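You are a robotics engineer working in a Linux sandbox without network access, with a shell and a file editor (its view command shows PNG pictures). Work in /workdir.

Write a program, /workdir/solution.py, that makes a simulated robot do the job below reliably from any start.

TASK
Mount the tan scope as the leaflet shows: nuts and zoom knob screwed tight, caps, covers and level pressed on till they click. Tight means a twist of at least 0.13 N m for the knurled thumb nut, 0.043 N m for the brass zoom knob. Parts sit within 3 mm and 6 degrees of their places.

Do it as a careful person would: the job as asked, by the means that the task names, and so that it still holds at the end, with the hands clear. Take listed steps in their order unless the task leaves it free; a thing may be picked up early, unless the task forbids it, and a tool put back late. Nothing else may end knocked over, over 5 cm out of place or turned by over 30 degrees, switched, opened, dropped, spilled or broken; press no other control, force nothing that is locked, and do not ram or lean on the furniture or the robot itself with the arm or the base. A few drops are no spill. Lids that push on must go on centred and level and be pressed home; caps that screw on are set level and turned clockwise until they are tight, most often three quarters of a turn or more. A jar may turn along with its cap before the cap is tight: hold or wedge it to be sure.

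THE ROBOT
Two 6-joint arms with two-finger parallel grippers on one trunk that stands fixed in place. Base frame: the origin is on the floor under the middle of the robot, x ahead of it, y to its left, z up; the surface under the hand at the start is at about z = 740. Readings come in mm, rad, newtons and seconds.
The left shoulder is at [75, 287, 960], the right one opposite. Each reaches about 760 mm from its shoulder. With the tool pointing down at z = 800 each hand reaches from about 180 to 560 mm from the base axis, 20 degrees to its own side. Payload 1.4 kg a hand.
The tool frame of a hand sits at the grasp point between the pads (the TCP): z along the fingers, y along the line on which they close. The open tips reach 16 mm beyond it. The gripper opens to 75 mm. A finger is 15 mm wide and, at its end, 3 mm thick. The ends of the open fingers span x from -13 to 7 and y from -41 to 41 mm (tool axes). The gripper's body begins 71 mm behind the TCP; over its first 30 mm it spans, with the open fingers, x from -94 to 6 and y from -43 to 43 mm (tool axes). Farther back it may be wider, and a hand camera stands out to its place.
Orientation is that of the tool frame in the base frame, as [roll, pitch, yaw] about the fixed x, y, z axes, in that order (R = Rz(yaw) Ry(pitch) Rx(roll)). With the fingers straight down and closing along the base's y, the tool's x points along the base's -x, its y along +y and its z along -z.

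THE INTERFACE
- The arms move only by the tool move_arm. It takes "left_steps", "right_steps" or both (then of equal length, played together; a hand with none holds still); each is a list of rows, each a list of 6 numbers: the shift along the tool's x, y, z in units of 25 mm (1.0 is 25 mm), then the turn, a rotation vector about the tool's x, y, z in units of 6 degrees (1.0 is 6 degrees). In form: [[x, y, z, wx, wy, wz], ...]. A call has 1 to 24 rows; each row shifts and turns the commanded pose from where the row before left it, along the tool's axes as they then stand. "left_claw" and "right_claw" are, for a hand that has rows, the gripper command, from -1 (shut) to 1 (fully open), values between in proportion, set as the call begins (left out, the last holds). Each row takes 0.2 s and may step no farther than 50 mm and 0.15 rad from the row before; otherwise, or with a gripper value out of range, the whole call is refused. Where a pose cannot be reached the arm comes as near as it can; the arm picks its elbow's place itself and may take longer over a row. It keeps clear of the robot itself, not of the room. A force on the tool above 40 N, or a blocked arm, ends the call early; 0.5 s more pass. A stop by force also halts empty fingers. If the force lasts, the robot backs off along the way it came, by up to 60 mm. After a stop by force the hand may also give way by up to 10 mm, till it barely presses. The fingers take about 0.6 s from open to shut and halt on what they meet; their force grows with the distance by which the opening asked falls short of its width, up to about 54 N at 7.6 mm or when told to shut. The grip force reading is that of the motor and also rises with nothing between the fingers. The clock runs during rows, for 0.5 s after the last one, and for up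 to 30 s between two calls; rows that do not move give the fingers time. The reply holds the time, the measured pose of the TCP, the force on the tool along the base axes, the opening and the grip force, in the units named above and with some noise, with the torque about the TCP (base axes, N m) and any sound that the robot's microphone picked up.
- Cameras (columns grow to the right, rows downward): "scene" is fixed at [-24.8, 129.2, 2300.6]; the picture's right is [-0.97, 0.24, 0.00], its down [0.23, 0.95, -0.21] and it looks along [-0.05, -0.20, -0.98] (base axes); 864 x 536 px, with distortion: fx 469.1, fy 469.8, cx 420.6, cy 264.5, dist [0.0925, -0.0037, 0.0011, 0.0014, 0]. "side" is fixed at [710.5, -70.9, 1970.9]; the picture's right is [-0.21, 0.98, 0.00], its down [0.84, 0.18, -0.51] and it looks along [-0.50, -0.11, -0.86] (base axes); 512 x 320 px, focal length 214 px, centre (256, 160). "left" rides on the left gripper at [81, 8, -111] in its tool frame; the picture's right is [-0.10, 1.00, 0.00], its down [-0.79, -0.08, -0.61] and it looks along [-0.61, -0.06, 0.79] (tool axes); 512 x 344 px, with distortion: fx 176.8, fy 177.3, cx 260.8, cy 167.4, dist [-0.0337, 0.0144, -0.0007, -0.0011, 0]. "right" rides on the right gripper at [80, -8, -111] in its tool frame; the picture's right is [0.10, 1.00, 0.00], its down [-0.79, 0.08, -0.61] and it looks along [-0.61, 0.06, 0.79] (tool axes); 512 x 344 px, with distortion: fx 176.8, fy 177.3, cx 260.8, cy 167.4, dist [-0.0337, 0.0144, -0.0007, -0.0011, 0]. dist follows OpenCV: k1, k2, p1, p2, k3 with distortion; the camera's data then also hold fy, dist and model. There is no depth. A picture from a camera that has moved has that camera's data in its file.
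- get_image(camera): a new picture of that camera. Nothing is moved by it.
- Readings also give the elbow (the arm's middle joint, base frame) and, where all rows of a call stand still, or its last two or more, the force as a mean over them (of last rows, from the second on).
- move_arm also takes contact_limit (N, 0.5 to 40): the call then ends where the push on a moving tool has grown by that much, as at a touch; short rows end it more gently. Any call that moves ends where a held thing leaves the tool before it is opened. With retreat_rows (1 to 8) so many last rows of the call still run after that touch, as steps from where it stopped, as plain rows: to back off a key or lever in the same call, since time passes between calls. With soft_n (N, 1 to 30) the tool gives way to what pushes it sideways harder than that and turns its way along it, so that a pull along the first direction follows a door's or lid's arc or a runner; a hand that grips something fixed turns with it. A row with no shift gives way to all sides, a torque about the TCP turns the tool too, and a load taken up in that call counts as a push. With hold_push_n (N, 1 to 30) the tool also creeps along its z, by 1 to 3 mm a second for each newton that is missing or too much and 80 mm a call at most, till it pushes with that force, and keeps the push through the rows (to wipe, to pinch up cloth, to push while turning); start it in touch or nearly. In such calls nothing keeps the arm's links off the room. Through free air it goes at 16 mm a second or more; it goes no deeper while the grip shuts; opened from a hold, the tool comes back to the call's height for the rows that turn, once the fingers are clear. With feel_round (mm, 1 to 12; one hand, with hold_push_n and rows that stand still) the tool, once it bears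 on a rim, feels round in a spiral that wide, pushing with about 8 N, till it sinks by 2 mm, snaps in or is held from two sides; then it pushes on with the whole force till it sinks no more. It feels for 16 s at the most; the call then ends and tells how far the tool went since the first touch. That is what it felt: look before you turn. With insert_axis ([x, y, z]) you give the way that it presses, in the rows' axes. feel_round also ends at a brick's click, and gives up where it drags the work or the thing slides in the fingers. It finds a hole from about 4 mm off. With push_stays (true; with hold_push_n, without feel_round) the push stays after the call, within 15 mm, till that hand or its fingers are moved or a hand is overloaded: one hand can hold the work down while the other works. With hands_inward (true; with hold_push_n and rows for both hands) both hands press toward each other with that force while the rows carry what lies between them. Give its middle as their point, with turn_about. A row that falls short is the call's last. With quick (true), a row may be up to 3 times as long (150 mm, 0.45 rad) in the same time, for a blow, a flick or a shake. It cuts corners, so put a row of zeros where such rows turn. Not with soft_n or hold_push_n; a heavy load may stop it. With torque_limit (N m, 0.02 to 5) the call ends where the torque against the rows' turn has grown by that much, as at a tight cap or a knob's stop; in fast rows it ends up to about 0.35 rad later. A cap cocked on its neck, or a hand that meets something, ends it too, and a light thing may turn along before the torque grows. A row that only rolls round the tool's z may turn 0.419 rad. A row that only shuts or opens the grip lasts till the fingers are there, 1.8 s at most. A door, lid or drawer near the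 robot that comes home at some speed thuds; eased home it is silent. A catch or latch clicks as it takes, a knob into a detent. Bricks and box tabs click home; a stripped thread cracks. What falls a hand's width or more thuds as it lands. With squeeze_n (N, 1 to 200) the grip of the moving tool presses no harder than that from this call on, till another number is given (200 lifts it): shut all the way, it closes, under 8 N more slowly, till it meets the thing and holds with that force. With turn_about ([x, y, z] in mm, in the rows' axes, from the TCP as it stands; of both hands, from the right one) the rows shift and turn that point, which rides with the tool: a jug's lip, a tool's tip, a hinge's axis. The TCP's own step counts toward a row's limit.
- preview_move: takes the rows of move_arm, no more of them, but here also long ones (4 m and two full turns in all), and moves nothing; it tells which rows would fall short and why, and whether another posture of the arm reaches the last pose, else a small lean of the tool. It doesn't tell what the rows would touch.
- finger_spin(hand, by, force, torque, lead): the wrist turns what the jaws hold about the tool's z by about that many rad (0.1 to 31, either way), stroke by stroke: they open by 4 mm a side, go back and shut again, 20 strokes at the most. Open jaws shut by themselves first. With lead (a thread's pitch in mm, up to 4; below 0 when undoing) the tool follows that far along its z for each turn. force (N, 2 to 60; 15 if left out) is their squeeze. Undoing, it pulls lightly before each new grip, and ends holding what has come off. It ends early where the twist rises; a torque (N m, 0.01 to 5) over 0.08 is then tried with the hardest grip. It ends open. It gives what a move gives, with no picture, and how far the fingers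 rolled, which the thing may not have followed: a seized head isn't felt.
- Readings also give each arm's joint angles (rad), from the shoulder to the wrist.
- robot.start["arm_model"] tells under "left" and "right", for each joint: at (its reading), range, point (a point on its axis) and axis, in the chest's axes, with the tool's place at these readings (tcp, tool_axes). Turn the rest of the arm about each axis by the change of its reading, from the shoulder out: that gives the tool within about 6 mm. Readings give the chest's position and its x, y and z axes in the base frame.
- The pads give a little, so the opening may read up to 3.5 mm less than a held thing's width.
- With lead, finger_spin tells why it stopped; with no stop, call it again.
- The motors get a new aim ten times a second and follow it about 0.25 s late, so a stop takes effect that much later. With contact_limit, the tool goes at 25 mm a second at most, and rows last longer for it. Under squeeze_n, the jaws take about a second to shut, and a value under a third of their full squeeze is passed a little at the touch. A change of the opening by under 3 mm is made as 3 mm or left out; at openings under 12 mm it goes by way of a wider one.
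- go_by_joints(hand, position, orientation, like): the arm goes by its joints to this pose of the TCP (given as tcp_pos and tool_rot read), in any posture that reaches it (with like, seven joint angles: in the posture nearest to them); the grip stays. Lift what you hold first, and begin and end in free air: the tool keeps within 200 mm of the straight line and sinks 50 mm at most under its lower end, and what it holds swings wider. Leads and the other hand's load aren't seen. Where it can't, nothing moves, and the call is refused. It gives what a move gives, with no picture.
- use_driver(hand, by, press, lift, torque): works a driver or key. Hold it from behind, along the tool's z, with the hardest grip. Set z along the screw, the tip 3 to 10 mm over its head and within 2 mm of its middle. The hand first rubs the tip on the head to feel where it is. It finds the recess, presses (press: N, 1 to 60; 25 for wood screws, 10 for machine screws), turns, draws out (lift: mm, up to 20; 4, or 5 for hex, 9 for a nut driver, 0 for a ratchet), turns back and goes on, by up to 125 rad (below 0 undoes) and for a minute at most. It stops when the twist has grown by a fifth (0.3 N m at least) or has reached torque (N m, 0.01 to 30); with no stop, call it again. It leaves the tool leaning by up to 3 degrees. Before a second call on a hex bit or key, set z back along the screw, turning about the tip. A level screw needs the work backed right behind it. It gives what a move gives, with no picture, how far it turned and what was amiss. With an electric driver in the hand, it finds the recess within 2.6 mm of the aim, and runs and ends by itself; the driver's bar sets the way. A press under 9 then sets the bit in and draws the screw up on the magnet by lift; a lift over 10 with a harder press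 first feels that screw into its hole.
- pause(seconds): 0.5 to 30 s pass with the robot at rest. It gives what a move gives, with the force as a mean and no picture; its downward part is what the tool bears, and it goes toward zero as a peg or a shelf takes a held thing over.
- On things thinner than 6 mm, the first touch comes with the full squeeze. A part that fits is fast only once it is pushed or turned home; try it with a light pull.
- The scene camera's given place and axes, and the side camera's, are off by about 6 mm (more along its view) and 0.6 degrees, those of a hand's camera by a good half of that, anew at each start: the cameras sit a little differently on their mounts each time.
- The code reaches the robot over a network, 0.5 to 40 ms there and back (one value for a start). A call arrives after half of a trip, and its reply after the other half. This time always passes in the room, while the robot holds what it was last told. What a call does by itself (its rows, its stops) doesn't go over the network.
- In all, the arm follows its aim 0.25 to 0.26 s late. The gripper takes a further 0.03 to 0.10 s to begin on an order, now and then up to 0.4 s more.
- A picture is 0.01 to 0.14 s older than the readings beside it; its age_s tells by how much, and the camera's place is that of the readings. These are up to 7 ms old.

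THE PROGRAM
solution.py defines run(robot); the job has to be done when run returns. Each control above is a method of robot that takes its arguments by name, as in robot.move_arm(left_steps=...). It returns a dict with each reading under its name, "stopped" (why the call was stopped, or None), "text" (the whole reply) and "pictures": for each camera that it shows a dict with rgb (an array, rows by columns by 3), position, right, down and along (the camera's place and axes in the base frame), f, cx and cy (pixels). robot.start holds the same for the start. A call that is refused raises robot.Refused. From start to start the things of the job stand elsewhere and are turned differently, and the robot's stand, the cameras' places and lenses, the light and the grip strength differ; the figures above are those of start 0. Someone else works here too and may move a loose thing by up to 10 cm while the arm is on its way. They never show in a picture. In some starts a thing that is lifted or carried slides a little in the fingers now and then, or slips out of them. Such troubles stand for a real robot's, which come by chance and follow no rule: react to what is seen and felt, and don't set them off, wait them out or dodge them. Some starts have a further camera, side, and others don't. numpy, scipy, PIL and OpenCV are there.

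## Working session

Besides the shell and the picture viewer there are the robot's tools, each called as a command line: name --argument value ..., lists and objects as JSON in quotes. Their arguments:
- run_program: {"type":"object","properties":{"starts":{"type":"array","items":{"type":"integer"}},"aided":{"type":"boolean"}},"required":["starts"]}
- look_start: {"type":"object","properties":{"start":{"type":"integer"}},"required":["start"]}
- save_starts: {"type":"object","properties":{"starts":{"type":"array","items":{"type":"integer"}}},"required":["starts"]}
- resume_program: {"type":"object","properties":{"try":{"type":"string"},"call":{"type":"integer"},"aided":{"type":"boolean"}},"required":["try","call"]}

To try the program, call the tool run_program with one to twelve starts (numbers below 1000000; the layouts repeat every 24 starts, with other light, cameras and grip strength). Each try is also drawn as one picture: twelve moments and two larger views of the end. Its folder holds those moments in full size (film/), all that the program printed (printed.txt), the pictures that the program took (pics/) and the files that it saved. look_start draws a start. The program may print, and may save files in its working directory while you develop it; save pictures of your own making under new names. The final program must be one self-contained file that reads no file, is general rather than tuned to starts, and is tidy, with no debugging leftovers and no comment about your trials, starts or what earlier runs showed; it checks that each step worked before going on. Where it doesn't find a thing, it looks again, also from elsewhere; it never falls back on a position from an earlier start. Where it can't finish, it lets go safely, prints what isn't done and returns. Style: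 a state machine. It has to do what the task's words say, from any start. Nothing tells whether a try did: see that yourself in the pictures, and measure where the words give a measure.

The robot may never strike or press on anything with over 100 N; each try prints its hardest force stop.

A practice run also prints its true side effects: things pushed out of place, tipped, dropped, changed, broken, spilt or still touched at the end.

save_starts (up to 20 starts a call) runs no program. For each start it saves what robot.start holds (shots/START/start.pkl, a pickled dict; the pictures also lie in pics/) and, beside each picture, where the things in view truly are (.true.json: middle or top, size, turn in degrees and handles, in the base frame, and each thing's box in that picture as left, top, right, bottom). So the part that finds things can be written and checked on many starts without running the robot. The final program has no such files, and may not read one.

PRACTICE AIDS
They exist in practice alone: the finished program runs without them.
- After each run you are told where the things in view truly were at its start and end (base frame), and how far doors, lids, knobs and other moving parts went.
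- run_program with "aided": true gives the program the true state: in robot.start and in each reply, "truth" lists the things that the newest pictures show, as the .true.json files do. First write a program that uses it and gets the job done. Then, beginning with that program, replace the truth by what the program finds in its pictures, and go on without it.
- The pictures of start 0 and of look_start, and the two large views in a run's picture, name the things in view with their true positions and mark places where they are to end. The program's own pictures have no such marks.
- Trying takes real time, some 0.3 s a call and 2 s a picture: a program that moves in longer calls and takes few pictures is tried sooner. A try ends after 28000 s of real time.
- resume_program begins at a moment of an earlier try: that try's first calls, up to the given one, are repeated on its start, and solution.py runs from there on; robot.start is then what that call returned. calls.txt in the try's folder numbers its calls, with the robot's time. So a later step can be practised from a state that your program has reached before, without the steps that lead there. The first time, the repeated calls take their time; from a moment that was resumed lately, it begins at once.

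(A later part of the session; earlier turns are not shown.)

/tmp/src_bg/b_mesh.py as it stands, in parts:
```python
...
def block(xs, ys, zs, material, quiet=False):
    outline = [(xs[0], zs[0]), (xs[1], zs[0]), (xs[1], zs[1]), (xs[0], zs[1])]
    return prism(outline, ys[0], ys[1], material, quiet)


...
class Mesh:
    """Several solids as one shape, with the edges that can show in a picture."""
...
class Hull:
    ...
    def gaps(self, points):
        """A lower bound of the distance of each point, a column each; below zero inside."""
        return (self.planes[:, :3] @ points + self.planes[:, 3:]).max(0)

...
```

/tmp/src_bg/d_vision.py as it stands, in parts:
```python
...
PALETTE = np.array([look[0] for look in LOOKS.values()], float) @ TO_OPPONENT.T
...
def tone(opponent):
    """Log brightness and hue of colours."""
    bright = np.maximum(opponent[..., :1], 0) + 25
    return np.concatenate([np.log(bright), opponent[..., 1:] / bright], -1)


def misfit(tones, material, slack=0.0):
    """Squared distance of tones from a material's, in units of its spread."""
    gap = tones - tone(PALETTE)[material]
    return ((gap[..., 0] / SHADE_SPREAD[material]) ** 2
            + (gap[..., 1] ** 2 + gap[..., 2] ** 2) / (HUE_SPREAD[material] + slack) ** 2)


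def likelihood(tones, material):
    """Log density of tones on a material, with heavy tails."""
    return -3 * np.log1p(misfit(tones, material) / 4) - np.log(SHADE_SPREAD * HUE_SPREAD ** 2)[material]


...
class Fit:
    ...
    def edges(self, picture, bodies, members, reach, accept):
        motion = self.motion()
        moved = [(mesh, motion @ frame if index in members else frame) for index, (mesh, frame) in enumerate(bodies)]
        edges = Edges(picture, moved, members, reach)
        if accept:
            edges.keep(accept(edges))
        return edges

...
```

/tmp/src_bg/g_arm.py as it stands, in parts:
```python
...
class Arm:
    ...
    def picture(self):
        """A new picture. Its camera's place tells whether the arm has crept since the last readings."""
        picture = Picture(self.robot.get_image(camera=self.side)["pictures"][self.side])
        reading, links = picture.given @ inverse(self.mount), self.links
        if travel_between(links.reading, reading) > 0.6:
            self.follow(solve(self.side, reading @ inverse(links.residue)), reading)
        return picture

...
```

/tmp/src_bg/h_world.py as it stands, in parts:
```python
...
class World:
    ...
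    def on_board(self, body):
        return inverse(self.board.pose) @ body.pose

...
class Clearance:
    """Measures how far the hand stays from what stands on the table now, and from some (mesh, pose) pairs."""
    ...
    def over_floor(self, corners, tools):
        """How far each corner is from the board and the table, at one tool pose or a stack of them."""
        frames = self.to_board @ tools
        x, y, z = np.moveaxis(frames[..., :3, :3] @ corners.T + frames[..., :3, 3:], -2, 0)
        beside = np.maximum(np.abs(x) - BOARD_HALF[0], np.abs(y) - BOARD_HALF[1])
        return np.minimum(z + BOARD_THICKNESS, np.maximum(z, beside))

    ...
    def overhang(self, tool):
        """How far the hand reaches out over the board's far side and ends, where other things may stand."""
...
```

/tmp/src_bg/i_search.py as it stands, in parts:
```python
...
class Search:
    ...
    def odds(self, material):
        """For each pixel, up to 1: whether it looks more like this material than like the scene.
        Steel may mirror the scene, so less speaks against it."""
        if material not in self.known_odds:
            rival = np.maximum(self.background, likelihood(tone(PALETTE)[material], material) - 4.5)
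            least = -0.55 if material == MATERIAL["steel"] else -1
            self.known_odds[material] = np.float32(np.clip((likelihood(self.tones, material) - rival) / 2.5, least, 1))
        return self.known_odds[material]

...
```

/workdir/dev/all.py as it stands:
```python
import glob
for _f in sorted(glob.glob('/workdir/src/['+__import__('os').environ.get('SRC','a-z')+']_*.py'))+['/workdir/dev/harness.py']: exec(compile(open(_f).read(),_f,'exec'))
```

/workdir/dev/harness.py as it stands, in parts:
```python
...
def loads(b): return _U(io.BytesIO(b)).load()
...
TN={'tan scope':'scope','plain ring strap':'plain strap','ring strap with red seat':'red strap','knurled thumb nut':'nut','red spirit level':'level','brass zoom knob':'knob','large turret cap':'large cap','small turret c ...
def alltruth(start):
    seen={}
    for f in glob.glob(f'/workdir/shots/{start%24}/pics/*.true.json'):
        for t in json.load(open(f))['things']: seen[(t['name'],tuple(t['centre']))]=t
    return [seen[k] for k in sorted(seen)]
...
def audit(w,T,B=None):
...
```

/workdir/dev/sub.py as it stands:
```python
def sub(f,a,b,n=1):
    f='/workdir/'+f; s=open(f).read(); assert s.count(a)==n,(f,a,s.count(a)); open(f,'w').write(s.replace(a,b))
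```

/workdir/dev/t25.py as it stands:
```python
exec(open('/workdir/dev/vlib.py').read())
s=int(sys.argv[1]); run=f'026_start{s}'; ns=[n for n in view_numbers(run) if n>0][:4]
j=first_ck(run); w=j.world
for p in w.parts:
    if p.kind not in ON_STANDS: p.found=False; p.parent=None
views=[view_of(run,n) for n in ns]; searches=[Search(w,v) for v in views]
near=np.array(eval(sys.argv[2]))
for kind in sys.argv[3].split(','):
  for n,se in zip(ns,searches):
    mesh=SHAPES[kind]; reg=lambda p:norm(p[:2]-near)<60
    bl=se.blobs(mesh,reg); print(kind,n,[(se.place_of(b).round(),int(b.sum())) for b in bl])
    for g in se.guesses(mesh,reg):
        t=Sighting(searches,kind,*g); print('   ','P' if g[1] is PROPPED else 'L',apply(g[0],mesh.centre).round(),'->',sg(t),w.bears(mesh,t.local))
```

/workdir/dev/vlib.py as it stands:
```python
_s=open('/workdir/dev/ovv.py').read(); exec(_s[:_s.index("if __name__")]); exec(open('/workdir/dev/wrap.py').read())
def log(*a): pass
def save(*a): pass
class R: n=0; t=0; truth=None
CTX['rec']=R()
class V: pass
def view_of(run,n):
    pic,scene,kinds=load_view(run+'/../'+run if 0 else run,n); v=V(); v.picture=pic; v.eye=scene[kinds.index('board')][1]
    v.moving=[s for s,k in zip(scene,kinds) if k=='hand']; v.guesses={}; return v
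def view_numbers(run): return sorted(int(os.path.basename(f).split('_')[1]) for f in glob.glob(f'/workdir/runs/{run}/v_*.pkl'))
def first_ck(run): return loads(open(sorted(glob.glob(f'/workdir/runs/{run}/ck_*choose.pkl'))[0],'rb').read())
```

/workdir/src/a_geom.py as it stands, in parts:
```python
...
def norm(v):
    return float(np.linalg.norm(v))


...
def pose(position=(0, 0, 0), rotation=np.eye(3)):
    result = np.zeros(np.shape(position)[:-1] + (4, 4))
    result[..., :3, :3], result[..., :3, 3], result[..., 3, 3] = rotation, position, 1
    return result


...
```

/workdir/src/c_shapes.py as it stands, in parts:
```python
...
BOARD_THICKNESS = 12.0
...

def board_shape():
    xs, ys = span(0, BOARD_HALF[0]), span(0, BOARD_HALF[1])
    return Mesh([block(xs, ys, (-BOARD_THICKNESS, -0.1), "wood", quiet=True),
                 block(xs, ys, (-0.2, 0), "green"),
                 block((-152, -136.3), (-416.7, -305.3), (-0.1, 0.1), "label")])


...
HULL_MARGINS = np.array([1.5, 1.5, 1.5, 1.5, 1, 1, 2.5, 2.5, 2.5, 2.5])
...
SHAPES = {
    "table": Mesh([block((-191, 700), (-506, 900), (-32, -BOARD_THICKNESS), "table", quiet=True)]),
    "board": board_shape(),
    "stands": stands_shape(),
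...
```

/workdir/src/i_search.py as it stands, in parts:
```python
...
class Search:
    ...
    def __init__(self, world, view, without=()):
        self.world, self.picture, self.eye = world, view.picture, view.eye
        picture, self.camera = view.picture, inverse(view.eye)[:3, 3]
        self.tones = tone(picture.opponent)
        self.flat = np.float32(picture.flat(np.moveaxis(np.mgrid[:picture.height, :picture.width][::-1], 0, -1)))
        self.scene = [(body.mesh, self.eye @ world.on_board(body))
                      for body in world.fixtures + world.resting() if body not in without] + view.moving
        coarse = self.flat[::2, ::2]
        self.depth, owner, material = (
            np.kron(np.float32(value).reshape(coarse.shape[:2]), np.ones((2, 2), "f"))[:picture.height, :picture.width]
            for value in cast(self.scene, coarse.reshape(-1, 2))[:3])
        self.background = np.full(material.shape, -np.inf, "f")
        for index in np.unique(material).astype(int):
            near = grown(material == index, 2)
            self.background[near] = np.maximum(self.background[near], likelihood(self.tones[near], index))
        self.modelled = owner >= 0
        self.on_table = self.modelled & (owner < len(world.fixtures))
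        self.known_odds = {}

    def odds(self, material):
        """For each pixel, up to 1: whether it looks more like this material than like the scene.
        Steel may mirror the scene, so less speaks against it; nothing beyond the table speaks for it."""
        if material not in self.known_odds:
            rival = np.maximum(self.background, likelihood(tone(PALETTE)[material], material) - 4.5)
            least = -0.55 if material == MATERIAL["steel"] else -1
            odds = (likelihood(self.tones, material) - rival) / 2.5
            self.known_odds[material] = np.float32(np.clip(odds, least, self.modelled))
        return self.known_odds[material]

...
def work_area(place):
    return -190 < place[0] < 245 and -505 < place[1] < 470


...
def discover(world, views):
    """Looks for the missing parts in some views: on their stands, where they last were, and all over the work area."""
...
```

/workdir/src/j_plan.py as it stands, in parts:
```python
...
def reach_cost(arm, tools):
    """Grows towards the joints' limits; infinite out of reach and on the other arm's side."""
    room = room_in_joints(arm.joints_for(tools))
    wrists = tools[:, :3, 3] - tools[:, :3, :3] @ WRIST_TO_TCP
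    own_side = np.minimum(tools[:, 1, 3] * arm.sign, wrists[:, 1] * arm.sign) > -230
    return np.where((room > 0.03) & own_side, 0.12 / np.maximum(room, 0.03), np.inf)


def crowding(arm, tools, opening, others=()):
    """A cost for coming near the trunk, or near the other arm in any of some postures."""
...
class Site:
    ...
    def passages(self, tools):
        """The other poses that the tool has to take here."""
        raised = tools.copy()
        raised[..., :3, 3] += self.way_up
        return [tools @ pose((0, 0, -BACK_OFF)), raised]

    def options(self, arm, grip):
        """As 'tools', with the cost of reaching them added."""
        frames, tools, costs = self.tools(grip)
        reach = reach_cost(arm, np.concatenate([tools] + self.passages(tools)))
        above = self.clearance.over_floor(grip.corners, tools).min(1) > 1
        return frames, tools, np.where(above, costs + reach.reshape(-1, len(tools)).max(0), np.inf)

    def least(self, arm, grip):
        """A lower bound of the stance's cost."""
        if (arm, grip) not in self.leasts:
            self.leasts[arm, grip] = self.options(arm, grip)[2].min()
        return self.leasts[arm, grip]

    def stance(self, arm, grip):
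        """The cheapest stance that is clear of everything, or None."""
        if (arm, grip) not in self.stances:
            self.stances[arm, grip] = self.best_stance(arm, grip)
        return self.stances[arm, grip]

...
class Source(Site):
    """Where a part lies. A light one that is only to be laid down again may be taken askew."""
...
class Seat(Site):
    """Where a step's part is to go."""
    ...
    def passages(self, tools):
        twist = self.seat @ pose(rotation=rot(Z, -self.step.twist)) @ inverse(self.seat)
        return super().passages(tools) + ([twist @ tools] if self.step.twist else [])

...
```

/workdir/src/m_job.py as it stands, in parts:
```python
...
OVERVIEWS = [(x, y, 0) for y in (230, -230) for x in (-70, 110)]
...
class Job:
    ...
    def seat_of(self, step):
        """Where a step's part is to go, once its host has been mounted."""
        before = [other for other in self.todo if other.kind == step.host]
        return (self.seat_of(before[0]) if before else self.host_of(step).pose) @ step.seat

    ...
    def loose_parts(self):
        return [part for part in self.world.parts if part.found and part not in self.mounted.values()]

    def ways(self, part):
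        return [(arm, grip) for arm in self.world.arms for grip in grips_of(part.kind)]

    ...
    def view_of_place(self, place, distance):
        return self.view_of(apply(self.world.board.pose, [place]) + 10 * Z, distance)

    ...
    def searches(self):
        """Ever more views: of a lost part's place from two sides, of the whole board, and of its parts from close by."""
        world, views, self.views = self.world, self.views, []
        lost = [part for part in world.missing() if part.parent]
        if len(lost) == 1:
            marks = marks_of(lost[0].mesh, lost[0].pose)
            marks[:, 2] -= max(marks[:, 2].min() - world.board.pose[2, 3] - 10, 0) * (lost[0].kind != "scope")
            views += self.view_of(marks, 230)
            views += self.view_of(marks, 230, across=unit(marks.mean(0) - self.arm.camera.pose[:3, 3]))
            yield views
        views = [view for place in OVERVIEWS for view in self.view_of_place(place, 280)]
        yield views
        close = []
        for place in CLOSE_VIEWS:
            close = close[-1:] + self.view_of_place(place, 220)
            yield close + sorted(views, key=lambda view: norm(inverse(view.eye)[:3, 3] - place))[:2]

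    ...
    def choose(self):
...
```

View /tmp/g.png

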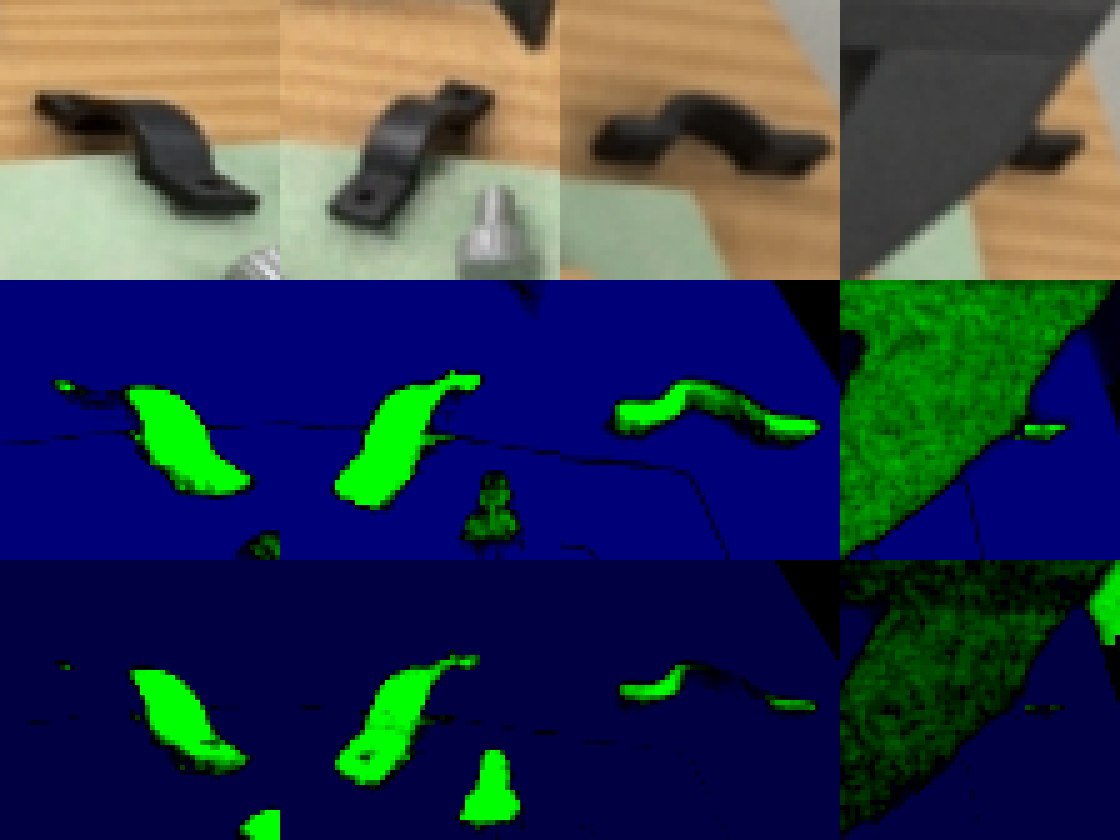

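```bash
cd /workdir; export OMP_NUM_THREADS=1; cat > /tmp/p6.py <<'EOF'
exec(open('/workdir/dev/sub.py').read())
sub('src/d_vision.py','''def likelihood(tones, material):
    """Log density of tones on a material, with heavy tails."""
    return -3 * np.log1p(misfit(tones, material) / 4)''','''def likelihood(tones, material, slack=0.0):
    """Log density of tones on a material, with heavy tails."""
    return -3 * np.log1p(misfit(tones, material, slack) / 4)''')
f='src/i_search.py'
sub(f,'''        self.tones = tone(picture.opponent)
''','''        self.tones = tone(picture.opponent)
        # Colours bleed across edges, which tints thin dark things.
        contrast = cv2.morphologyEx(picture.opponent[..., 1:], cv2.MORPH_GRADIENT, np.ones((7, 7)))
        self.bleed = 0.3 * np.linalg.norm(contrast, axis=-1) / np.exp(self.tones[..., 0]) * (picture.opponent[..., 0] < 60)
''')
sub(f,'''            odds = (likelihood(self.tones, material) - rival) / 2.5
''','''            odds = (likelihood(self.tones, material, self.bleed * (PALETTE[material, 0] < 50)) - rival) / 2.5
''')
EOF
python3 /tmp/p6.py; python3 dev/t25.py 0 '(150,-100)' 'plain strap' | sed -E 's/ +/ /g' | grep -v False; python3 dev/t25.py 9 '(179,-442)' 'plain strap' | sed -E 's/ +/ /g' | grep -v False
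```

```text
plain strap 3 [(array([ 131., -148., 0.]), 34), (array([ 176., -102., -11.]), 277)]
 L [155. -79. 10.] -> plain strap [155. -82. 10.] tilt 0 q0.24 s0.23 m167 True
 P [155. -79. 10.] -> plain strap [158. -90. 7.] tilt 15 q0.62 s0.42 m409* True
 L [183. -92. -2.] -> plain strap [183. -92. -2.] tilt 90 q-0.11 s0.13 m-49 True
 P [183. -92. -2.] -> plain strap [182. -95. -2.] tilt 102 q-0.00 s0.20 m-1 True
 L [169. -79. 10.] -> plain strap [169. -79. 10.] tilt 90 q0.02 s0.13 m12 True
 P [169. -79. 10.] -> plain strap [169. -79. 10.] tilt 90 q0.02 s0.14 m11 True
 L [186. -96. -1.] -> plain strap [186. -96. -1.] tilt 157 q-0.21 s0.16 m-103 True
 P [186. -96. -1.] -> plain strap [186. -96. -1.] tilt 157 q-0.21 s0.17 m-97 True
 L [172. -82. 11.] -> plain strap [172. -82. 11.] tilt 157 q-0.07 s0.22 m-41 True
 P [172. -82. 11.] -> plain strap [172. -82. 11.] tilt 157 q-0.07 s0.20 m-36 True
plain strap 5 [(array([ 124., -151., 1.]), 79), (array([ 169., -105., -10.]), 508)]
 L [151. -84. 10.] -> plain strap [152. -85. 10.] tilt 0 q0.24 s0.28 m186 True
 P [151. -84. 10.] -> plain strap [156. -90. 7.] tilt 23 q0.63 s0.39 m374* True
 L [146. -85. 10.] -> plain strap [148. -86. 10.] tilt 90 q0.21 s0.26 m145 True
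 P [146. -85. 10.] -> plain strap [145. -84. 12.] tilt 69 q0.21 s0.32 m141 True
 L [162. -96. -1.] -> plain strap [163. -96. -1.] tilt 158 q0.02 s0.12 m8 True
 P [162. -96. -1.] -> plain strap [165. -95. -2.] tilt 161 q0.06 s0.22 m28 True
 L [151. -79. 11.] -> plain strap [151. -80. 11.] tilt 158 q0.15 s0.21 m81 True
 P [151. -79. 11.] -> plain strap [154. -78. 10.] tilt 160 q0.16 s0.23 m87 True
plain strap 8 [(array([183., -94., -12.]), 64)]
 P [155. -91. -2.] -> plain strap [158. -92. 7.] tilt 13 q0.81 s0.62 m681* True
 L [142. -96. 10.] -> plain strap [145. -95. 10.] tilt 0 q0.24 s0.25 m210 True
 P [142. -96. 10.] -> plain strap [157. -93. 8.] tilt 13 q0.76 s0.61 m640* True
 L [180. -84. -2.] -> plain strap [180. -84. -2.] tilt 174 q-0.12 s0.12 m-53 True
 P [180. -84. -2.] -> plain strap [180. -86. -2.] tilt 172 q-0.11 s0.15 m-47 True
 L [166. -90. 10.] -> plain strap [166. -89. 10.] tilt 174 q-0.13 s0.13 m-62 True
 P [166. -90. 10.] -> plain strap [165. -89. 10.] tilt 169 q-0.12 s0.13 m-52 True
 L [180. -84. -2.] -> plain strap [180. -84. -2.] tilt 90 q-0.06 s0.16 m-30 True
 P [180. -84. -2.] -> plain strap [180. -84. -2.] tilt 90 q-0.06 s0.17 m-28 True
 L [166. -90. 10.] -> plain strap [167. -89. 10.] tilt 90 q-0.12 s0.10 m-60 True
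 P [166. -90. 10.] -> plain strap [166. -89. 10.] tilt 90 q-0.09 s0.12 m-44 True
plain strap 10 [(array([ 125., -130., 1.]), 73), (array([165., -87., -11.]), 459)]
 P [158. -88. -2.] -> plain strap [158. -92. 6.] tilt 13 q0.81 s0.63 m687* True
 L [150. -95. 10.] -> plain strap [155. -95. 10.] tilt 0 q0.33 s0.33 m301 True
 P [150. -95. 10.] -> plain strap [157. -93. 7.] tilt 13 q0.78 s0.64 m671* True
 L [141. -97. 11.] -> plain strap [140. -95. 11.] tilt 157 q0.29 s0.28 m186 True
 P [141. -97. 11.] -> plain strap [139. -92. 10.] tilt 154 q0.27 s0.27 m136 True
 L [150. -93. 10.] -> plain strap [152. -92. 10.] tilt 90 q0.25 s0.25 m177 True
 P [150. -93. 10.] -> plain strap [151. -92. 9.] tilt 98 q0.26 s0.32 m183 True
plain strap 2 [(array([ 190., -464., -12.]), 153)]
 L [ 179. -461. -2.] -> plain strap [ 179. -461. -2.] tilt 0 q0.05 s0.20 m23 True
 L [ 165. -431. 10.] -> plain strap [ 168. -433. 10.] tilt 0 q0.58 s0.32 m291* True
 L [ 175. -458. -2.] -> plain strap [ 175. -458. -2.] tilt 90 q-0.05 s0.13 m-18 True
 L [ 179. -462. -2.] -> plain strap [ 180. -468. -2.] tilt 90 q0.33 s0.32 m139 True
 L [ 165. -431. 10.] -> plain strap [ 165. -431. 10.] tilt 90 q0.04 s0.15 m9 True
 P [ 165. -431. 10.] -> plain strap [ 165. -431. 10.] tilt 90 q0.04 s0.20 m9 True
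plain strap 4 []
plain strap 7 [(array([ 182., -474., -12.]), 97)]
 L [ 173. -451. -2.] -> plain strap [ 178. -448. -2.] tilt 0 q0.62 s0.29 m286* True
 P [ 173. -451. -2.] -> plain strap [ 179. -450. -0.] tilt 13 q0.64 s0.33 m210* True
 L [ 162. -442. 10.] -> plain strap [ 161. -442. 10.] tilt 0 q-0.16 s0.23 m-75 True
 L [ 189. -454. -1.] -> plain strap [ 186. -456. -1.] tilt 157 q-0.14 s0.13 m-56 True
 P [ 189. -454. -1.] -> plain strap [ 184. -457. -2.] tilt 157 q-0.16 s0.11 m-61 True
 L [ 177. -444. 11.] -> plain strap [ 177. -444. 11.] tilt 157 q-0.30 s0.05 m-92 True
 P [ 177. -444. 11.] -> plain strap [ 177. -444. 11.] tilt 157 q-0.30 s0.05 m-85 True
 L [ 190. -454. -2.] -> plain strap [ 190. -454. -2.] tilt 174 q-0.03 s0.13 m-13 True
 P [ 190. -454. -2.] -> plain strap [ 191. -453. -2.] tilt 174 q-0.04 s0.18 m-14 True
plain strap 9 [(array([ 184., -456., -12.]), 488)]
 L [ 180. -447. -2.] -> plain strap [ 180. -445. -2.] tilt 0 q0.61 s0.34 m403* True
 P [ 180. -447. -2.] -> plain strap [ 180. -448. -1.] tilt 10 q0.64 s0.32 m288* True
 L [ 179. -441. -2.] -> plain strap [ 180. -443. -2.] tilt 90 q0.82 s0.62 m581* True
 P [ 179. -441. -2.] -> plain strap [ 179. -443. -1.] tilt 89 q0.82 s0.63 m536* True
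```

```bash
cd /workdir; export OMP_NUM_THREADS=1; cat > dev/t27.py <<'EOF'
exec(open('/workdir/dev/vlib.py').read())
for run in sys.argv[1:]:
    ns=[n for n in view_numbers(run) if n>0][:4]; s=int(run.split('start')[1])
    j=first_ck(run); w=j.world
    for p in w.parts: p.found=False; p.parent=None
    views=[view_of(run,n) for n in ns]; t=time.process_time(); r=discover.__wrapped__(w,views)
    print(run,r,'%.0fs'%(time.process_time()-t),audit(w,alltruth(s)),flush=True)
EOF
python3 dev/t27.py 026_start{0,1,2,3,4,5} > /tmp/o1.txt 2>&1 & python3 dev/t27.py 026_start{6,7,8,9,10,11} > /tmp/o2.txt 2>&1; wait; cat /tmp/o1.txt /tmp/o2.txt; grep -h -m1 "discover" runs/026_start{1,2,3,4,5,6,7,8,10,11}/log.txt | cut -c1-150
```

```text
026_start0 True 46s 
026_start1 True 26s 
026_start2 False 30s miss level[  10 -400]
026_start3 True 36s 
026_start4 True 38s 
026_start5 True 33s 
026_start6 True 32s 
026_start7 True 25s 
026_start8 True 28s 
026_start9 True 21s 
026_start10 True 38s 
026_start11 False 33s miss nut[-180  -29]
  discover 4 True [] 30.0s | 
  discover 4 False ['level'] 29.3s | miss level[  10 -400]
  discover 4 True [] 29.4s | 
  discover 4 True [] 27.4s | 
  discover 4 True [] 27.7s | 
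  discover 4 True [] 24.4s | 
  discover 4 True [] 25.9s | 
  discover 4 True [] 24.9s | 
  discover 4 True [] 31.2s | 
  discover 4 True [] 23.2s | 
```

```bash
cd /workdir; export OMP_NUM_THREADS=1; cat > /tmp/p7.py <<'EOF'
exec(open('/workdir/dev/sub.py').read())
sub('src/c_shapes.py','''    "table": Mesh([block((-191, 700), (-506, 900), (-32, -BOARD_THICKNESS), "table", quiet=True)]),
''','''    "table": table_shape(),
''')
sub('src/c_shapes.py','''def board_shape():
''','''def table_shape():
    """The table's top, and a strip of the dark floor that shows beyond its edges."""
    return Mesh([block((-193, 700), (-508, 900), (-32, -BOARD_THICKNESS), "table", quiet=True),
                 block((-218, 700), (-530, 900), (-32, -BOARD_THICKNESS - 1), "black", quiet=True)])


def board_shape():
''')
f='src/i_search.py'
sub(f,'''        self.background = np.full(material.shape, -np.inf, "f")
''','''        self.background = np.where(owner < 0, np.inf, -np.inf)
''')
sub(f,'''likelihood(self.tones[near], index))
        self.modelled = owner >= 0
        self.on_table = self.modelled & (owner < len(world.fixtures))
        self.known_odds = {}
''','''self.likelihood(index, near))
        self.on_table = (owner >= 0) & (owner < len(world.fixtures))
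        self.known_odds = {}

    def likelihood(self, material, window=...):
        return likelihood(self.tones[window], material, self.bleed[window] * (PALETTE[material, 0] < 50))
''')
sub(f,'''so less speaks against it; nothing beyond the table speaks for it."""''','''so less speaks against it."""''')
sub(f,'''            odds = (likelihood(self.tones, material, self.bleed * (PALETTE[material, 0] < 50)) - rival) / 2.5
            self.known_odds[material] = np.float32(np.clip(odds, least, self.modelled))
''','''            self.known_odds[material] = np.float32(np.clip((self.likelihood(material) - rival) / 2.5, least, 1))
''')
sub(f,'''    return -190 < place[0] < 245 and -505 < place[1] < 470
''','''    return place[0] < 245 and place[1] < 470
''')
f='src/m_job.py'
sub(f,'''            yield views
        views = [view for place in OVERVIEWS for view in self.view_of_place(place, 280)]
''','''            if self.troubles < 3:
                yield views
        views = views[-2:] + [view for place in OVERVIEWS for view in self.view_of_place(place, 280)]
''')
EOF
python3 /tmp/p7.py; python3 dev/t27.py 026_start{0,1,2,3,4,5} > /tmp/o1.txt 2>&1 & python3 dev/t27.py 026_start{6,7,8,9,10,11} > /tmp/o2.txt 2>&1; wait; cat /tmp/o1.txt /tmp/o2.txt
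```

```text
026_start0 True 32s 
026_start1 True 24s 
026_start2 False 23s miss level[  10 -400]
026_start3 True 31s 
026_start4 True 33s 
026_start5 True 32s 
026_start6 True 20s 
026_start7 True 20s 
026_start8 True 25s 
026_start9 True 15s 
026_start10 True 35s 
026_start11 True 27s 
```

```bash
cd /workdir; export OMP_NUM_THREADS=1; sed -n 1,200p dev/fake.py | cut -c1-220 | head -150
```

```text
# crude kinematic stand-in, only to exercise code paths:  python3 dev/fake.py START [drop:KIND] [move:KIND]
import sys
exec(open('/workdir/dev/all.py').read())
exec(compile(open('/workdir/dev/wrap.py').read(),'wrap','exec'))
ST=int(sys.argv[1]); EV=[a.replace('_',' ') for a in sys.argv[2:]]; d=f'/tmp/fake{os.environ.get("TAG","")}_start{ST}'; os.system(f'rm -rf {d}; mkdir {d}'); os.chdir(d)
RGB=np.array([l[0] for l in LOOKS.values()],float); RNG=np.random.default_rng(ST+int(os.environ.get('SEED',0)))
class Fake:
    class Refused(Exception): pass
    def __init__(s):
        s.start=pickle.load(open(f'/workdir/shots/{ST}/start.pkl','rb')); s.w=World(s); seed(s.w,alltruth(ST)); s.t=0
        for p in s.w.resting():
            if p.kind in ON_STANDS and norm(p.local[:3,3]-ON_STANDS[p.kind][:3,3])<6: continue
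            if p.kind not in('scope','level'):
                pts=apply(p.local,p.mesh.cloud); p.local=shifted(p.local,-Z*(pts[:,2]-s.w.floors(pts)).min())
        s.cmd={a.side:a.command.copy() for a in s.w.arms}; s.turn={}
        for a in s.w.arms: s.start['pictures'][a.side]=s.shoot(a)
    def shoot(s,a):
        d=dict(s.start['pictures'][a.side]); P=Picture(d); T=a.links.reading@a.mount
        if not hasattr(a,'flat'): a.flat=P.flat(np.moveaxis(np.mgrid[:P.height,:P.width][::-1],0,-1)).reshape(-1,2)
        dep,own,mat,nor=cast(s.w.scene(a),a.flat); im=RGB[mat]*(1.05-.2*np.abs(nor[:,:1])*(mat>2)[:,None])
        d.update(rgb=np.uint8(np.clip(cv2.GaussianBlur(im.reshape(P.height,P.width,3),(0,0),.6)+np.random.randn(P.height,P.width,3)*2,0,255)),position=T[:3,3],right=T[:3,0],down=T[:3,1],along=T[:3,2]); return d
    def get_image(s,camera): return {'stopped':None,'text':'','pictures':{camera:s.shoot(s.w.arms[camera=='right'])}}
    def lay(s,p,near,far):
        c0=apply(s.w.on_board(p),p.mesh.centre)
        for _ in range(500):
            rest=p.mesh.rests[RNG.integers(len(p.mesh.rests))] if near==0 else pose(-s.w.on_board(p)[:3,3]*(1,1,0))@s.w.on_board(p)
            L=pose((c0+rot(Z,RNG.uniform(0,360))@X*RNG.uniform(near,far))*(1,1,0),rot(Z,RNG.uniform(0,360)*(near==0) if p.kind!='scope' else RNG.uniform(-25,25)))@rest
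            if p.kind=='scope' and abs(L[1,1])<.8: continue
            pts=apply(L,p.mesh.cloud); f=s.w.floors(pts)
            C=Clearance(s.w,[p]); th=apply(C.to_board,C.things)
            from scipy.spatial import cKDTree
            if np.ptp(f)==0 and f[0]<=0 and cKDTree(th).query(pts)[0].min()>2:
                p.set(s.w.board,shifted(L,Z*(f[0]-pts[:,2].min())),spreads(0,0)); log('EVENT laid',p.kind,p.local[:3,3],p.local[:3,2]); return
            far+=.3
        raise SystemExit('cannot lay')
    def move_arm(s,**k):
        side='left' if 'left_steps' in k else 'right'; a=s.w.arms[side=='right']; j=CTX['job']; text=''; stopped=None
        rows=k[side+'_steps']; assert 1<=len(rows)<=24
        if side+'_claw' in k:
            o=(k[side+'_claw']+1)*WIDEST/2; near=min(s.w.resting(),key=lambda p:norm(apply(p.pose,p.mesh.centre)-a.tool[:3,3]))
            if o<1 and 'squeeze_n' in k:
                step=j.todo[0]
                if step in j.mounted: o=step.thread.width-.7; s.gr=near
                else:
                    near=min(s.w.resting(),key=lambda p:norm(p.pose[:3,3]-j.part.pose[:3,3])+30*(p.kind!=j.part.kind))
                    o=j.move.grip.width-.7; near.hand_to(a.hand); a.held=near
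            elif a.held:
                p=a.held; a.held=None; p.hand_to(s.w.board)
                if j.todo[0].falls and j.descent.host is not j.world.board: p.local=shifted(p.local,-Z*j.drop)
            a.hand.opening=o
        if len(rows)>5 and j.part and CTX.get('state')=='approach' and 'move:'+j.part.kind in EV:
            EV.remove('move:'+j.part.kind); s.lay(min(s.w.resting(),key=lambda p:norm(p.pose[:3,3]-j.part.pose[:3,3])),30,100)
        for r in rows:
            r=np.array(r); q=3 if k.get('quick') else 1; assert norm(r[:3])*25<=50*q and norm(r[3:])*6*DEG<=.15*q,r
            s.cmd[side]=s.cmd[side]@pose(r[:3]*25,turn(r[3:]*6*DEG)); s.t+=.2
            if 'torque_limit' in k:
                s.turn[s.gr]=s.turn.get(s.gr,0)+r[5]*6
                if s.turn[s.gr]>5.8*360:
                    stopped='torque'
                    if not hasattr(s.gr,'down'): s.gr.down=1; s.gr.local=shifted(s.gr.local,-4.3*Z)
                    break
            if a.held and len(rows)>5 and CTX.get('state')=='carry' and 'drop:'+a.held.kind in EV:
                EV.remove('drop:'+a.held.kind); p=a.held; a.held=None; p.hand_to(s.w.board); s.lay(p,0,40); a.hand.opening=0; stopped='the held thing left the tool'; break
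        R=s.cmd[side].copy(); D=j.descent
        if a.held and D and D.arm.side==side:
            h=D.height+(R[:3,3]-D.arm.links.reading[:3,3])@(D.host.pose[:3,:3]@D.axes[:,2]); st=j.todo[0]; lo=st.drops[0] if st.thread and D.host is not j.world.board else 0
            if norm(R[:3,3]-D.arm.links.reading[:3,3])<40:
                if h<lo or D.twist>40 and h>lo+1 and CTX.get('state')=='insert': R=shifted(R,(lo-h)*(D.host.pose[:3,:3]@D.axes[:,2]))
                if CTX.get('force',0)>12 and st.snaps: text='heard: snap'
        elif j.brace and j.brace.arm.side==side:
            b=j.brace; h=(b.arm.tool-b.tool(0))[2,3]+(R[2,3]-b.arm.links.reading[2,3])
            if h<0: R=shifted(R,-h*Z)
        J=solve(side,R@inverse(a.links.residue))
        if room_in_joints(J)<-.02: log('OUT OF RANGE',J)
        a.links.follow(J,R); sg_=1 if side=='right' else -1; s.t+=.5
        if stopped: s.cmd[side]=R.copy()
        o=s.w.other(a); B=Balls(side,J,a.hand.opening); rb=B.room_beside(Balls(o.side,o.links.joints,o.hand.opening))
        if rb<25 or B.room_at_trunk()<5: log('CLOSE',side,'%.0f %.0f'%(rb,B.room_at_trunk()))
        out={'stopped':stopped,'text':text,'time_s':s.t,side+'_tcp_pos':R[:3,3],side+'_tool_rot':Rotation.from_matrix(R[:3,:3]).as_euler('xyz'),side+'_gripper_width':a.hand.opening,side+'_gripper_force':0,side+'_contact_
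             side+'_joint angles':[sg_*J[0],J[1],0,J[2],J[3],math.pi/2-sg_*J[4],-sg_*J[5]]}
        return out
wrap(Descent,'command',before=lambda d,h,f=0:CTX.update(force=f))
STIFFNESS=STIFFNESS*1e6
run(Fake())
```

```bash
cd /workdir; export OMP_NUM_THREADS=1; (python3 dev/fake.py 14 > /tmp/f14.txt 2>&1 &  python3 dev/fake.py 15 > /tmp/f15.txt 2>&1; wait); tail -n 5 /tmp/f14.txt /tmp/f15.txt | cut -c1-200; grep -h "TROUBLE\|CRASH\|END\|plan.*Site" /tmp/fake_start1[45]/log.txt | sed -E 's/ +/ /g; s/ take z.*\] / /' | cut -c1-120
```

```text
==> /tmp/f14.txt <==
Not done: large cap
Not done: small cap
Not done: big cover
Not done: small cover
Not done: level

==> /tmp/f15.txt <==
Not done: large cap
Not done: small cap
Not done: big cover
Not done: small cover
Not done: level
 plan nut [-153. 20. 10.] right Site cost 10.8 (2.0 0.9 0.3) w 29 2.4s
 plan nut [ 113. -103. 10.] right Site cost 9.5 (2.0 1.2 0.3) w 29 2.0s
 plan nut [ 81. -451. -2.] right Site cost 14.1 (0.6 4.7 1.5) w 20.4 1.9s
TROUBLE choose no way to take the nut to its place
TROUBLE choose no way to take the nut to its place
TROUBLE choose no way to take the nut to its place
TROUBLE choose no way to take the nut to its place
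TROUBLE choose no way to take the nut to its place
TROUBLE choose no way to take the nut to its place
TROUBLE choose no way to take the nut to its place
TROUBLE choose no way to take the nut to its place
TROUBLE choose no way to take the nut to its place
TROUBLE choose no way to take the nut to its place
END ['near left nut', 'zoom knob', 'large cap', 'small cap', 'big cover', 'small cover', 'level'] t 821 calls 615 cpu 11
 plan nut [ 48. -405. 10.] right Site cost 8.5 (2.0 0.6 0.5) w 29 1.2s
 plan nut [ 136. -408. 10.] right Site cost 9.8 (2.8 1.0 0.2) w 29 1.4s
TROUBLE choose no way to take the nut to its place
TROUBLE choose no way to take the nut to its place
TROUBLE choose no way to take the nut to its place
TROUBLE choose no way to take the nut to its place
TROUBLE choose no way to take the nut to its place
TROUBLE choose no way to take the nut to its place
TROUBLE choose no way to take the nut to its place
TROUBLE choose no way to take the nut to its place
TROUBLE choose no way to take the nut to its place
TROUBLE choose no way to take the nut to its place
END ['near left nut', 'zoom knob', 'large cap', 'small cap', 'big cover', 'small cover', 'level'] t 752 calls 578 cpu 10
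```

```bash
cd /workdir; export OMP_NUM_THREADS=1; cat > dev/t28.py <<'EOF'
exec(open('/workdir/dev/vlib.py').read())
for d in sys.argv[1:]:
    f=sorted(glob.glob(d+'/ck_*choose.pkl'))[-2]; j=loads(open(f,'rb').read()); w=j.world; step=j.todo[0]
    for part in j.loose_parts():
        if part.kind!=step.kind: continue
        L=w.on_board(part); print(d,step.name,'board',w.board.pose[:3,3].round(),'at',L[:3,3].round(),L[:3,2])
        print('  near',[(p.kind,w.on_board(p)[:3,3].round()) for p in w.parts if p is not part and norm(p.pose[:3,3]-part.pose[:3,3])<90])
        cl=Clearance(w,[part]); src=Source(cl,part,True); S=Seat(cl,step,j.seat_of(step))
        print('  takes',sum(bool(src.stance(*y)) for y in j.ways(part)),'reachable',sum(src.least(*y)<20 for y in j.ways(part)),'gives',sum(bool(S.stance(*y)) for y in j.ways(part)))
        R=[]
        for a,g in j.ways(part):
            fr,tools,costs=src.options(a,g)
            for i in np.flatnonzero(costs<20):
                ps=[tools[i]]+src.passages(tools[i]); gaps=np.min([cl.gaps(g.hulls,t,8*HULL_MARGINS)/HULL_MARGINS for t in ps],0)
                R.append((round(gaps.min(),1),int(gaps.argmin()),a.side,g.width,g.opening,round(costs[i],1),crowding(a,np.array(ps),g.opening).max().round(1),round(cl.overhang(ps[0])),tools[i][:3,2],tools[i][:3,0]))
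        for r in sorted(R,key=lambda r:-r[0])[:5]: print('   ',*r)
EOF
python3 dev/t28.py /tmp/fake_start14 /tmp/fake_start15
```

```text
/tmp/fake_start14 near left nut board [ 380. -130.  752.] at [173.  71.  -2.] [-0.57  0.82  0.  ]
  near []
  takes 0 reachable 1 gives 83
    -4.9 8 right 29 42.0 0.3 0.0 40 [ 0.56  0.39 -0.73] [-0.6  -0.42 -0.68]
/tmp/fake_start15 near left nut board [ 430. -130.  752.] at [ 172. -172.   -2.] [-0.47  0.88  0.  ]
  near [('level', array([ 178., -106.,   -4.]))]
  takes 0 reachable 2 gives 89
    -0.7 4 right 29 42.0 0.6 0.0 71 [ 0.35  0.18 -0.92] [-0.81 -0.43 -0.39]
    -1.3 4 right 29 42.0 0.4 0.0 53 [ 0.48  0.25 -0.84] [-0.74 -0.39 -0.54]
    -2.4 4 right 29 42.0 0.3 0.1 34 [ 0.6   0.32 -0.73] [-0.65 -0.34 -0.68]
    -2.4 4 right 29 42.0 0.3 0.1 32 [ 0.6   0.32 -0.73] [-0.65 -0.34 -0.68]
```

```bash
cd /workdir; export OMP_NUM_THREADS=1; cat > dev/t29.py <<'EOF'
exec(open('/workdir/dev/vlib.py').read())
for d in sys.argv[1:]:
    f=sorted(glob.glob(d+'/ck_*choose.pkl'))[-2]; j=loads(open(f,'rb').read()); w=j.world; step=j.todo[0]
    part=[p for p in j.loose_parts() if p.kind==step.kind][0]
    cl=Clearance(w,[part]); src=Source(cl,part,True); R=[]
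    for a,g in j.ways(part):
        fr,tools,costs=src.tools(g); re=reach_cost(a,np.concatenate([tools]+src.passages(tools))).reshape(3,-1); fl=cl.over_floor(g.corners,tools).min(1)
        for i in np.flatnonzero((re[0]<20)&(fl>-6)):
            ps=[tools[i]]+src.passages(tools[i]); gaps=np.min([cl.gaps(g.hulls,t,8*HULL_MARGINS)/HULL_MARGINS for t in ps],0)
            R.append((round(gaps.min(),1),int(gaps.argmin()),a.side,g.width,g.opening,g.cost,re[:,i].round(1),round(fl[i],1),tools[i][:3,2],tools[i][:3,0]))
    print(d,len(R))
    for r in sorted(R,key=lambda r:-r[0])[:9]: print('   ',*r)
EOF
python3 dev/t29.py /tmp/fake_start14 /tmp/fake_start15; sed -n 1,54p src/e_kinematics.py | grep -n "LOWEST\|HIGHEST\|UPPER_ARM\|FOREARM\|WRIST"
```

```text
/tmp/fake_start14 165
    0.8 4 right 10.8 23.8 4.15 [1.  1.2 1.2] 0.8 [-0.13  0.52 -0.84] [ 0.59 -0.65 -0.49]
    -1.2 4 right 29 42.0 2.0 [0.5 0.5 0.6] 0.1 [ 0.32  0.22 -0.92] [-0.76 -0.52 -0.39]
    -1.2 4 right 29 42.0 2.75 [0.5 0.5 0.6] -0.7 [ 0.32  0.22 -0.92] [-0.76 -0.52 -0.39]
    -1.3 4 right 10.8 23.8 3.4 [1.  1.1 1.2] -1.3 [-0.13  0.52 -0.84] [ 0.59 -0.65 -0.49]
    -1.3 4 right 10.8 23.8 4.15 [0.8 1.1 0.8] -1.3 [-0.01  0.61 -0.8 ] [ 0.65 -0.6  -0.46]
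    -2.1 4 right 29 42.0 2.0 [0.4 0.3 0.4] 0.9 [ 0.45  0.31 -0.84] [-0.69 -0.48 -0.55]
    -2.1 4 right 29 42.0 2.75 [0.4 0.3 0.4] -0.2 [ 0.45  0.31 -0.84] [-0.69 -0.48 -0.55]
    -2.1 6 right 10.8 23.8 4.15 [1.6 1.5 1.6] -5.2 [-0.01  0.61 -0.8 ] [-0.65  0.6   0.46]
    -2.7 4 right 20.4 26.4 3.0 [0.8 0.9 0.9] -2.7 [-0.13  0.52 -0.84] [ 0.59 -0.65 -0.49]
/tmp/fake_start15 111
    -0.1 4 right 29 42.0 2.75 [3.  2.1 inf] 0.1 [ 0.2   0.11 -0.97] [-0.86 -0.45 -0.22]
    -0.4 4 right 29 42.0 2.75 [0.5 0.5 0.6] 0.4 [ 0.35  0.18 -0.92] [-0.81 -0.43 -0.39]
    -0.5 4 right 29 42.0 2.0 [3.2 2.1 inf] 0.6 [ 0.2   0.11 -0.97] [-0.86 -0.45 -0.22]
    -0.7 4 right 29 42.0 2.0 [0.5 0.5 0.6] 1.3 [ 0.35  0.18 -0.92] [-0.81 -0.43 -0.39]
    -1.3 4 right 29 42.0 2.0 [0.4 0.3 0.4] 2.1 [ 0.48  0.25 -0.84] [-0.74 -0.39 -0.54]
    -1.3 4 right 29 42.0 2.75 [0.4 0.3 0.4] 0.9 [ 0.48  0.25 -0.84] [-0.74 -0.39 -0.54]
    -2.1 6 right 20.4 26.4 3.0 [2.  2.8 2. ] -1.6 [ 0.48  0.25 -0.84] [ 0.47 -0.88 -0.  ]
    -2.4 4 right 20.4 33.4 0.6 [0.7 0.7 0.7] -2.3 [ 0.48 -0.13 -0.87] [ 0.32 -0.89  0.31]
    -2.4 4 right 29 42.0 2.0 [0.3 0.3 0.3] 3.1 [ 0.6   0.32 -0.73] [-0.65 -0.34 -0.68]
6:HIP, UPPER_ARM, FOREARM, WRIST_LINK = 20.0, 264.0, np.array([245.0, 0.0, 60.0]), 74.0
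7:WRIST_TO_TCP = np.array([44.0, 0.0, 166.3])
9:LOWEST = np.array([-1.7, -1.53, 0.3, -1.53, -1.53, -2.05])
10:HIGHEST = np.array([1.7, 2.05, 3.05, 1.53, 1.53, 2.05])
25:    elbow = shoulder + (swing @ spun(Y, angles[1]))[..., 2] * UPPER_ARM
26:    knuckle = elbow + swing @ spun(Y, angles[1] + angles[2] - math.pi / 2) @ FOREARM
28:    wrist = knuckle - pitched[..., 2] * WRIST_LINK
31:    return (pose(wrist + axes @ WRIST_TO_TCP, axes),
43:    wrist = tools[..., :3, 3] - axes @ WRIST_TO_TCP - SHOULDER[side]
50:    out = np.hypot(wrist[..., 0], wrist[..., 1]) - HIP + WRIST_LINK * np.sin(pitch)
51:    up = wrist[..., 2] + WRIST_LINK * np.cos(pitch)
52:    forearm = norm(FOREARM)
53:    fold = (out ** 2 + up ** 2 - UPPER_ARM ** 2 - forearm ** 2) / (2 * UPPER_ARM * forearm)
```

```bash
cd /workdir; export OMP_NUM_THREADS=1; python3 - <<'EOF'
exec(open('/workdir/dev/all.py').read())
T=alltruth(3); print(sorted({t['name'] for t in T}))
for s in range(24):
    T=alltruth(s); B=np.array([t for t in T if t['name']=='green work board'][0]['centre'])
    L=[t for t in T if 'leaf' in t['name'] or 'instruct' in t['name']]
    far=[(TN[t['name']],*(np.array(t['centre'])-B)[:2].astype(int).tolist()) for t in T if t['name'] in TN and t['centre'][0]-B[0]>135]
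    print(s,B[:2],[((np.array(t['centre'])-B).astype(int).tolist(),t['yaw']) for t in L],far)
print(L)
EOF
```

```text
['big lens cover', 'brass zoom knob', 'green work board', 'knurled thumb nut', 'large turret cap', 'plain ring strap', 'red spirit level', 'ring strap with red seat', 'scope mount jig', 'small lens cover', 'small turret cap', 'tan scope']
0 [430. -80.] [] [('plain strap', 157, -93), ('level', 153, -413)]
1 [430. -80.] [] [('nut', 144, -126)]
2 [430. -30.] [] [('red strap', 142, -8)]
3 [430.  70.] [] [('nut', 160, -158), ('plain strap', 160, -61)]
4 [430. -30.] [] [('level', 175, -329)]
5 [430. -30.] [] []
6 [ 430. -130.] [] []
7 [380. -80.] [([316, -7, 112], -84.0)] [('level', 145, -41)]
8 [380.  70.] [] [('nut', 156, 4)]
9 [380. -30.] [] [('plain strap', 179, -442)]
10 [ 380. -130.] [([308, 106, 112], -82.0)] [('level', 149, -208)]
11 [430. -80.] [] []
12 [430.  20.] [] []
13 [430.  70.] [] [('nut', 149, -146), ('nut', 151, -241)]
14 [ 380. -130.] [([317, 22, 112], -88.0)] [('nut', 173, 71), ('level', 141, -342)]
15 [ 430. -130.] [] [('nut', 136, -408), ('nut', 172, -172), ('level', 173, -97)]
16 [430. -80.] [] []
17 [480. -30.] [] []
18 [430. -80.] [([318, -86, 112], -100.0)] [('red strap', 181, -70)]
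19 [430.  20.] [] [('nut', 221, -213), ('level', 141, -383)]
20 [430. -30.] [] [('nut', 153, -216)]
21 [480.  20.] [] []
22 [430.  70.] [] [('nut', 147, -379), ('large cap', 168, 165), ('red strap', 149, -307)]
23 [430. -80.] [] []
[]
```

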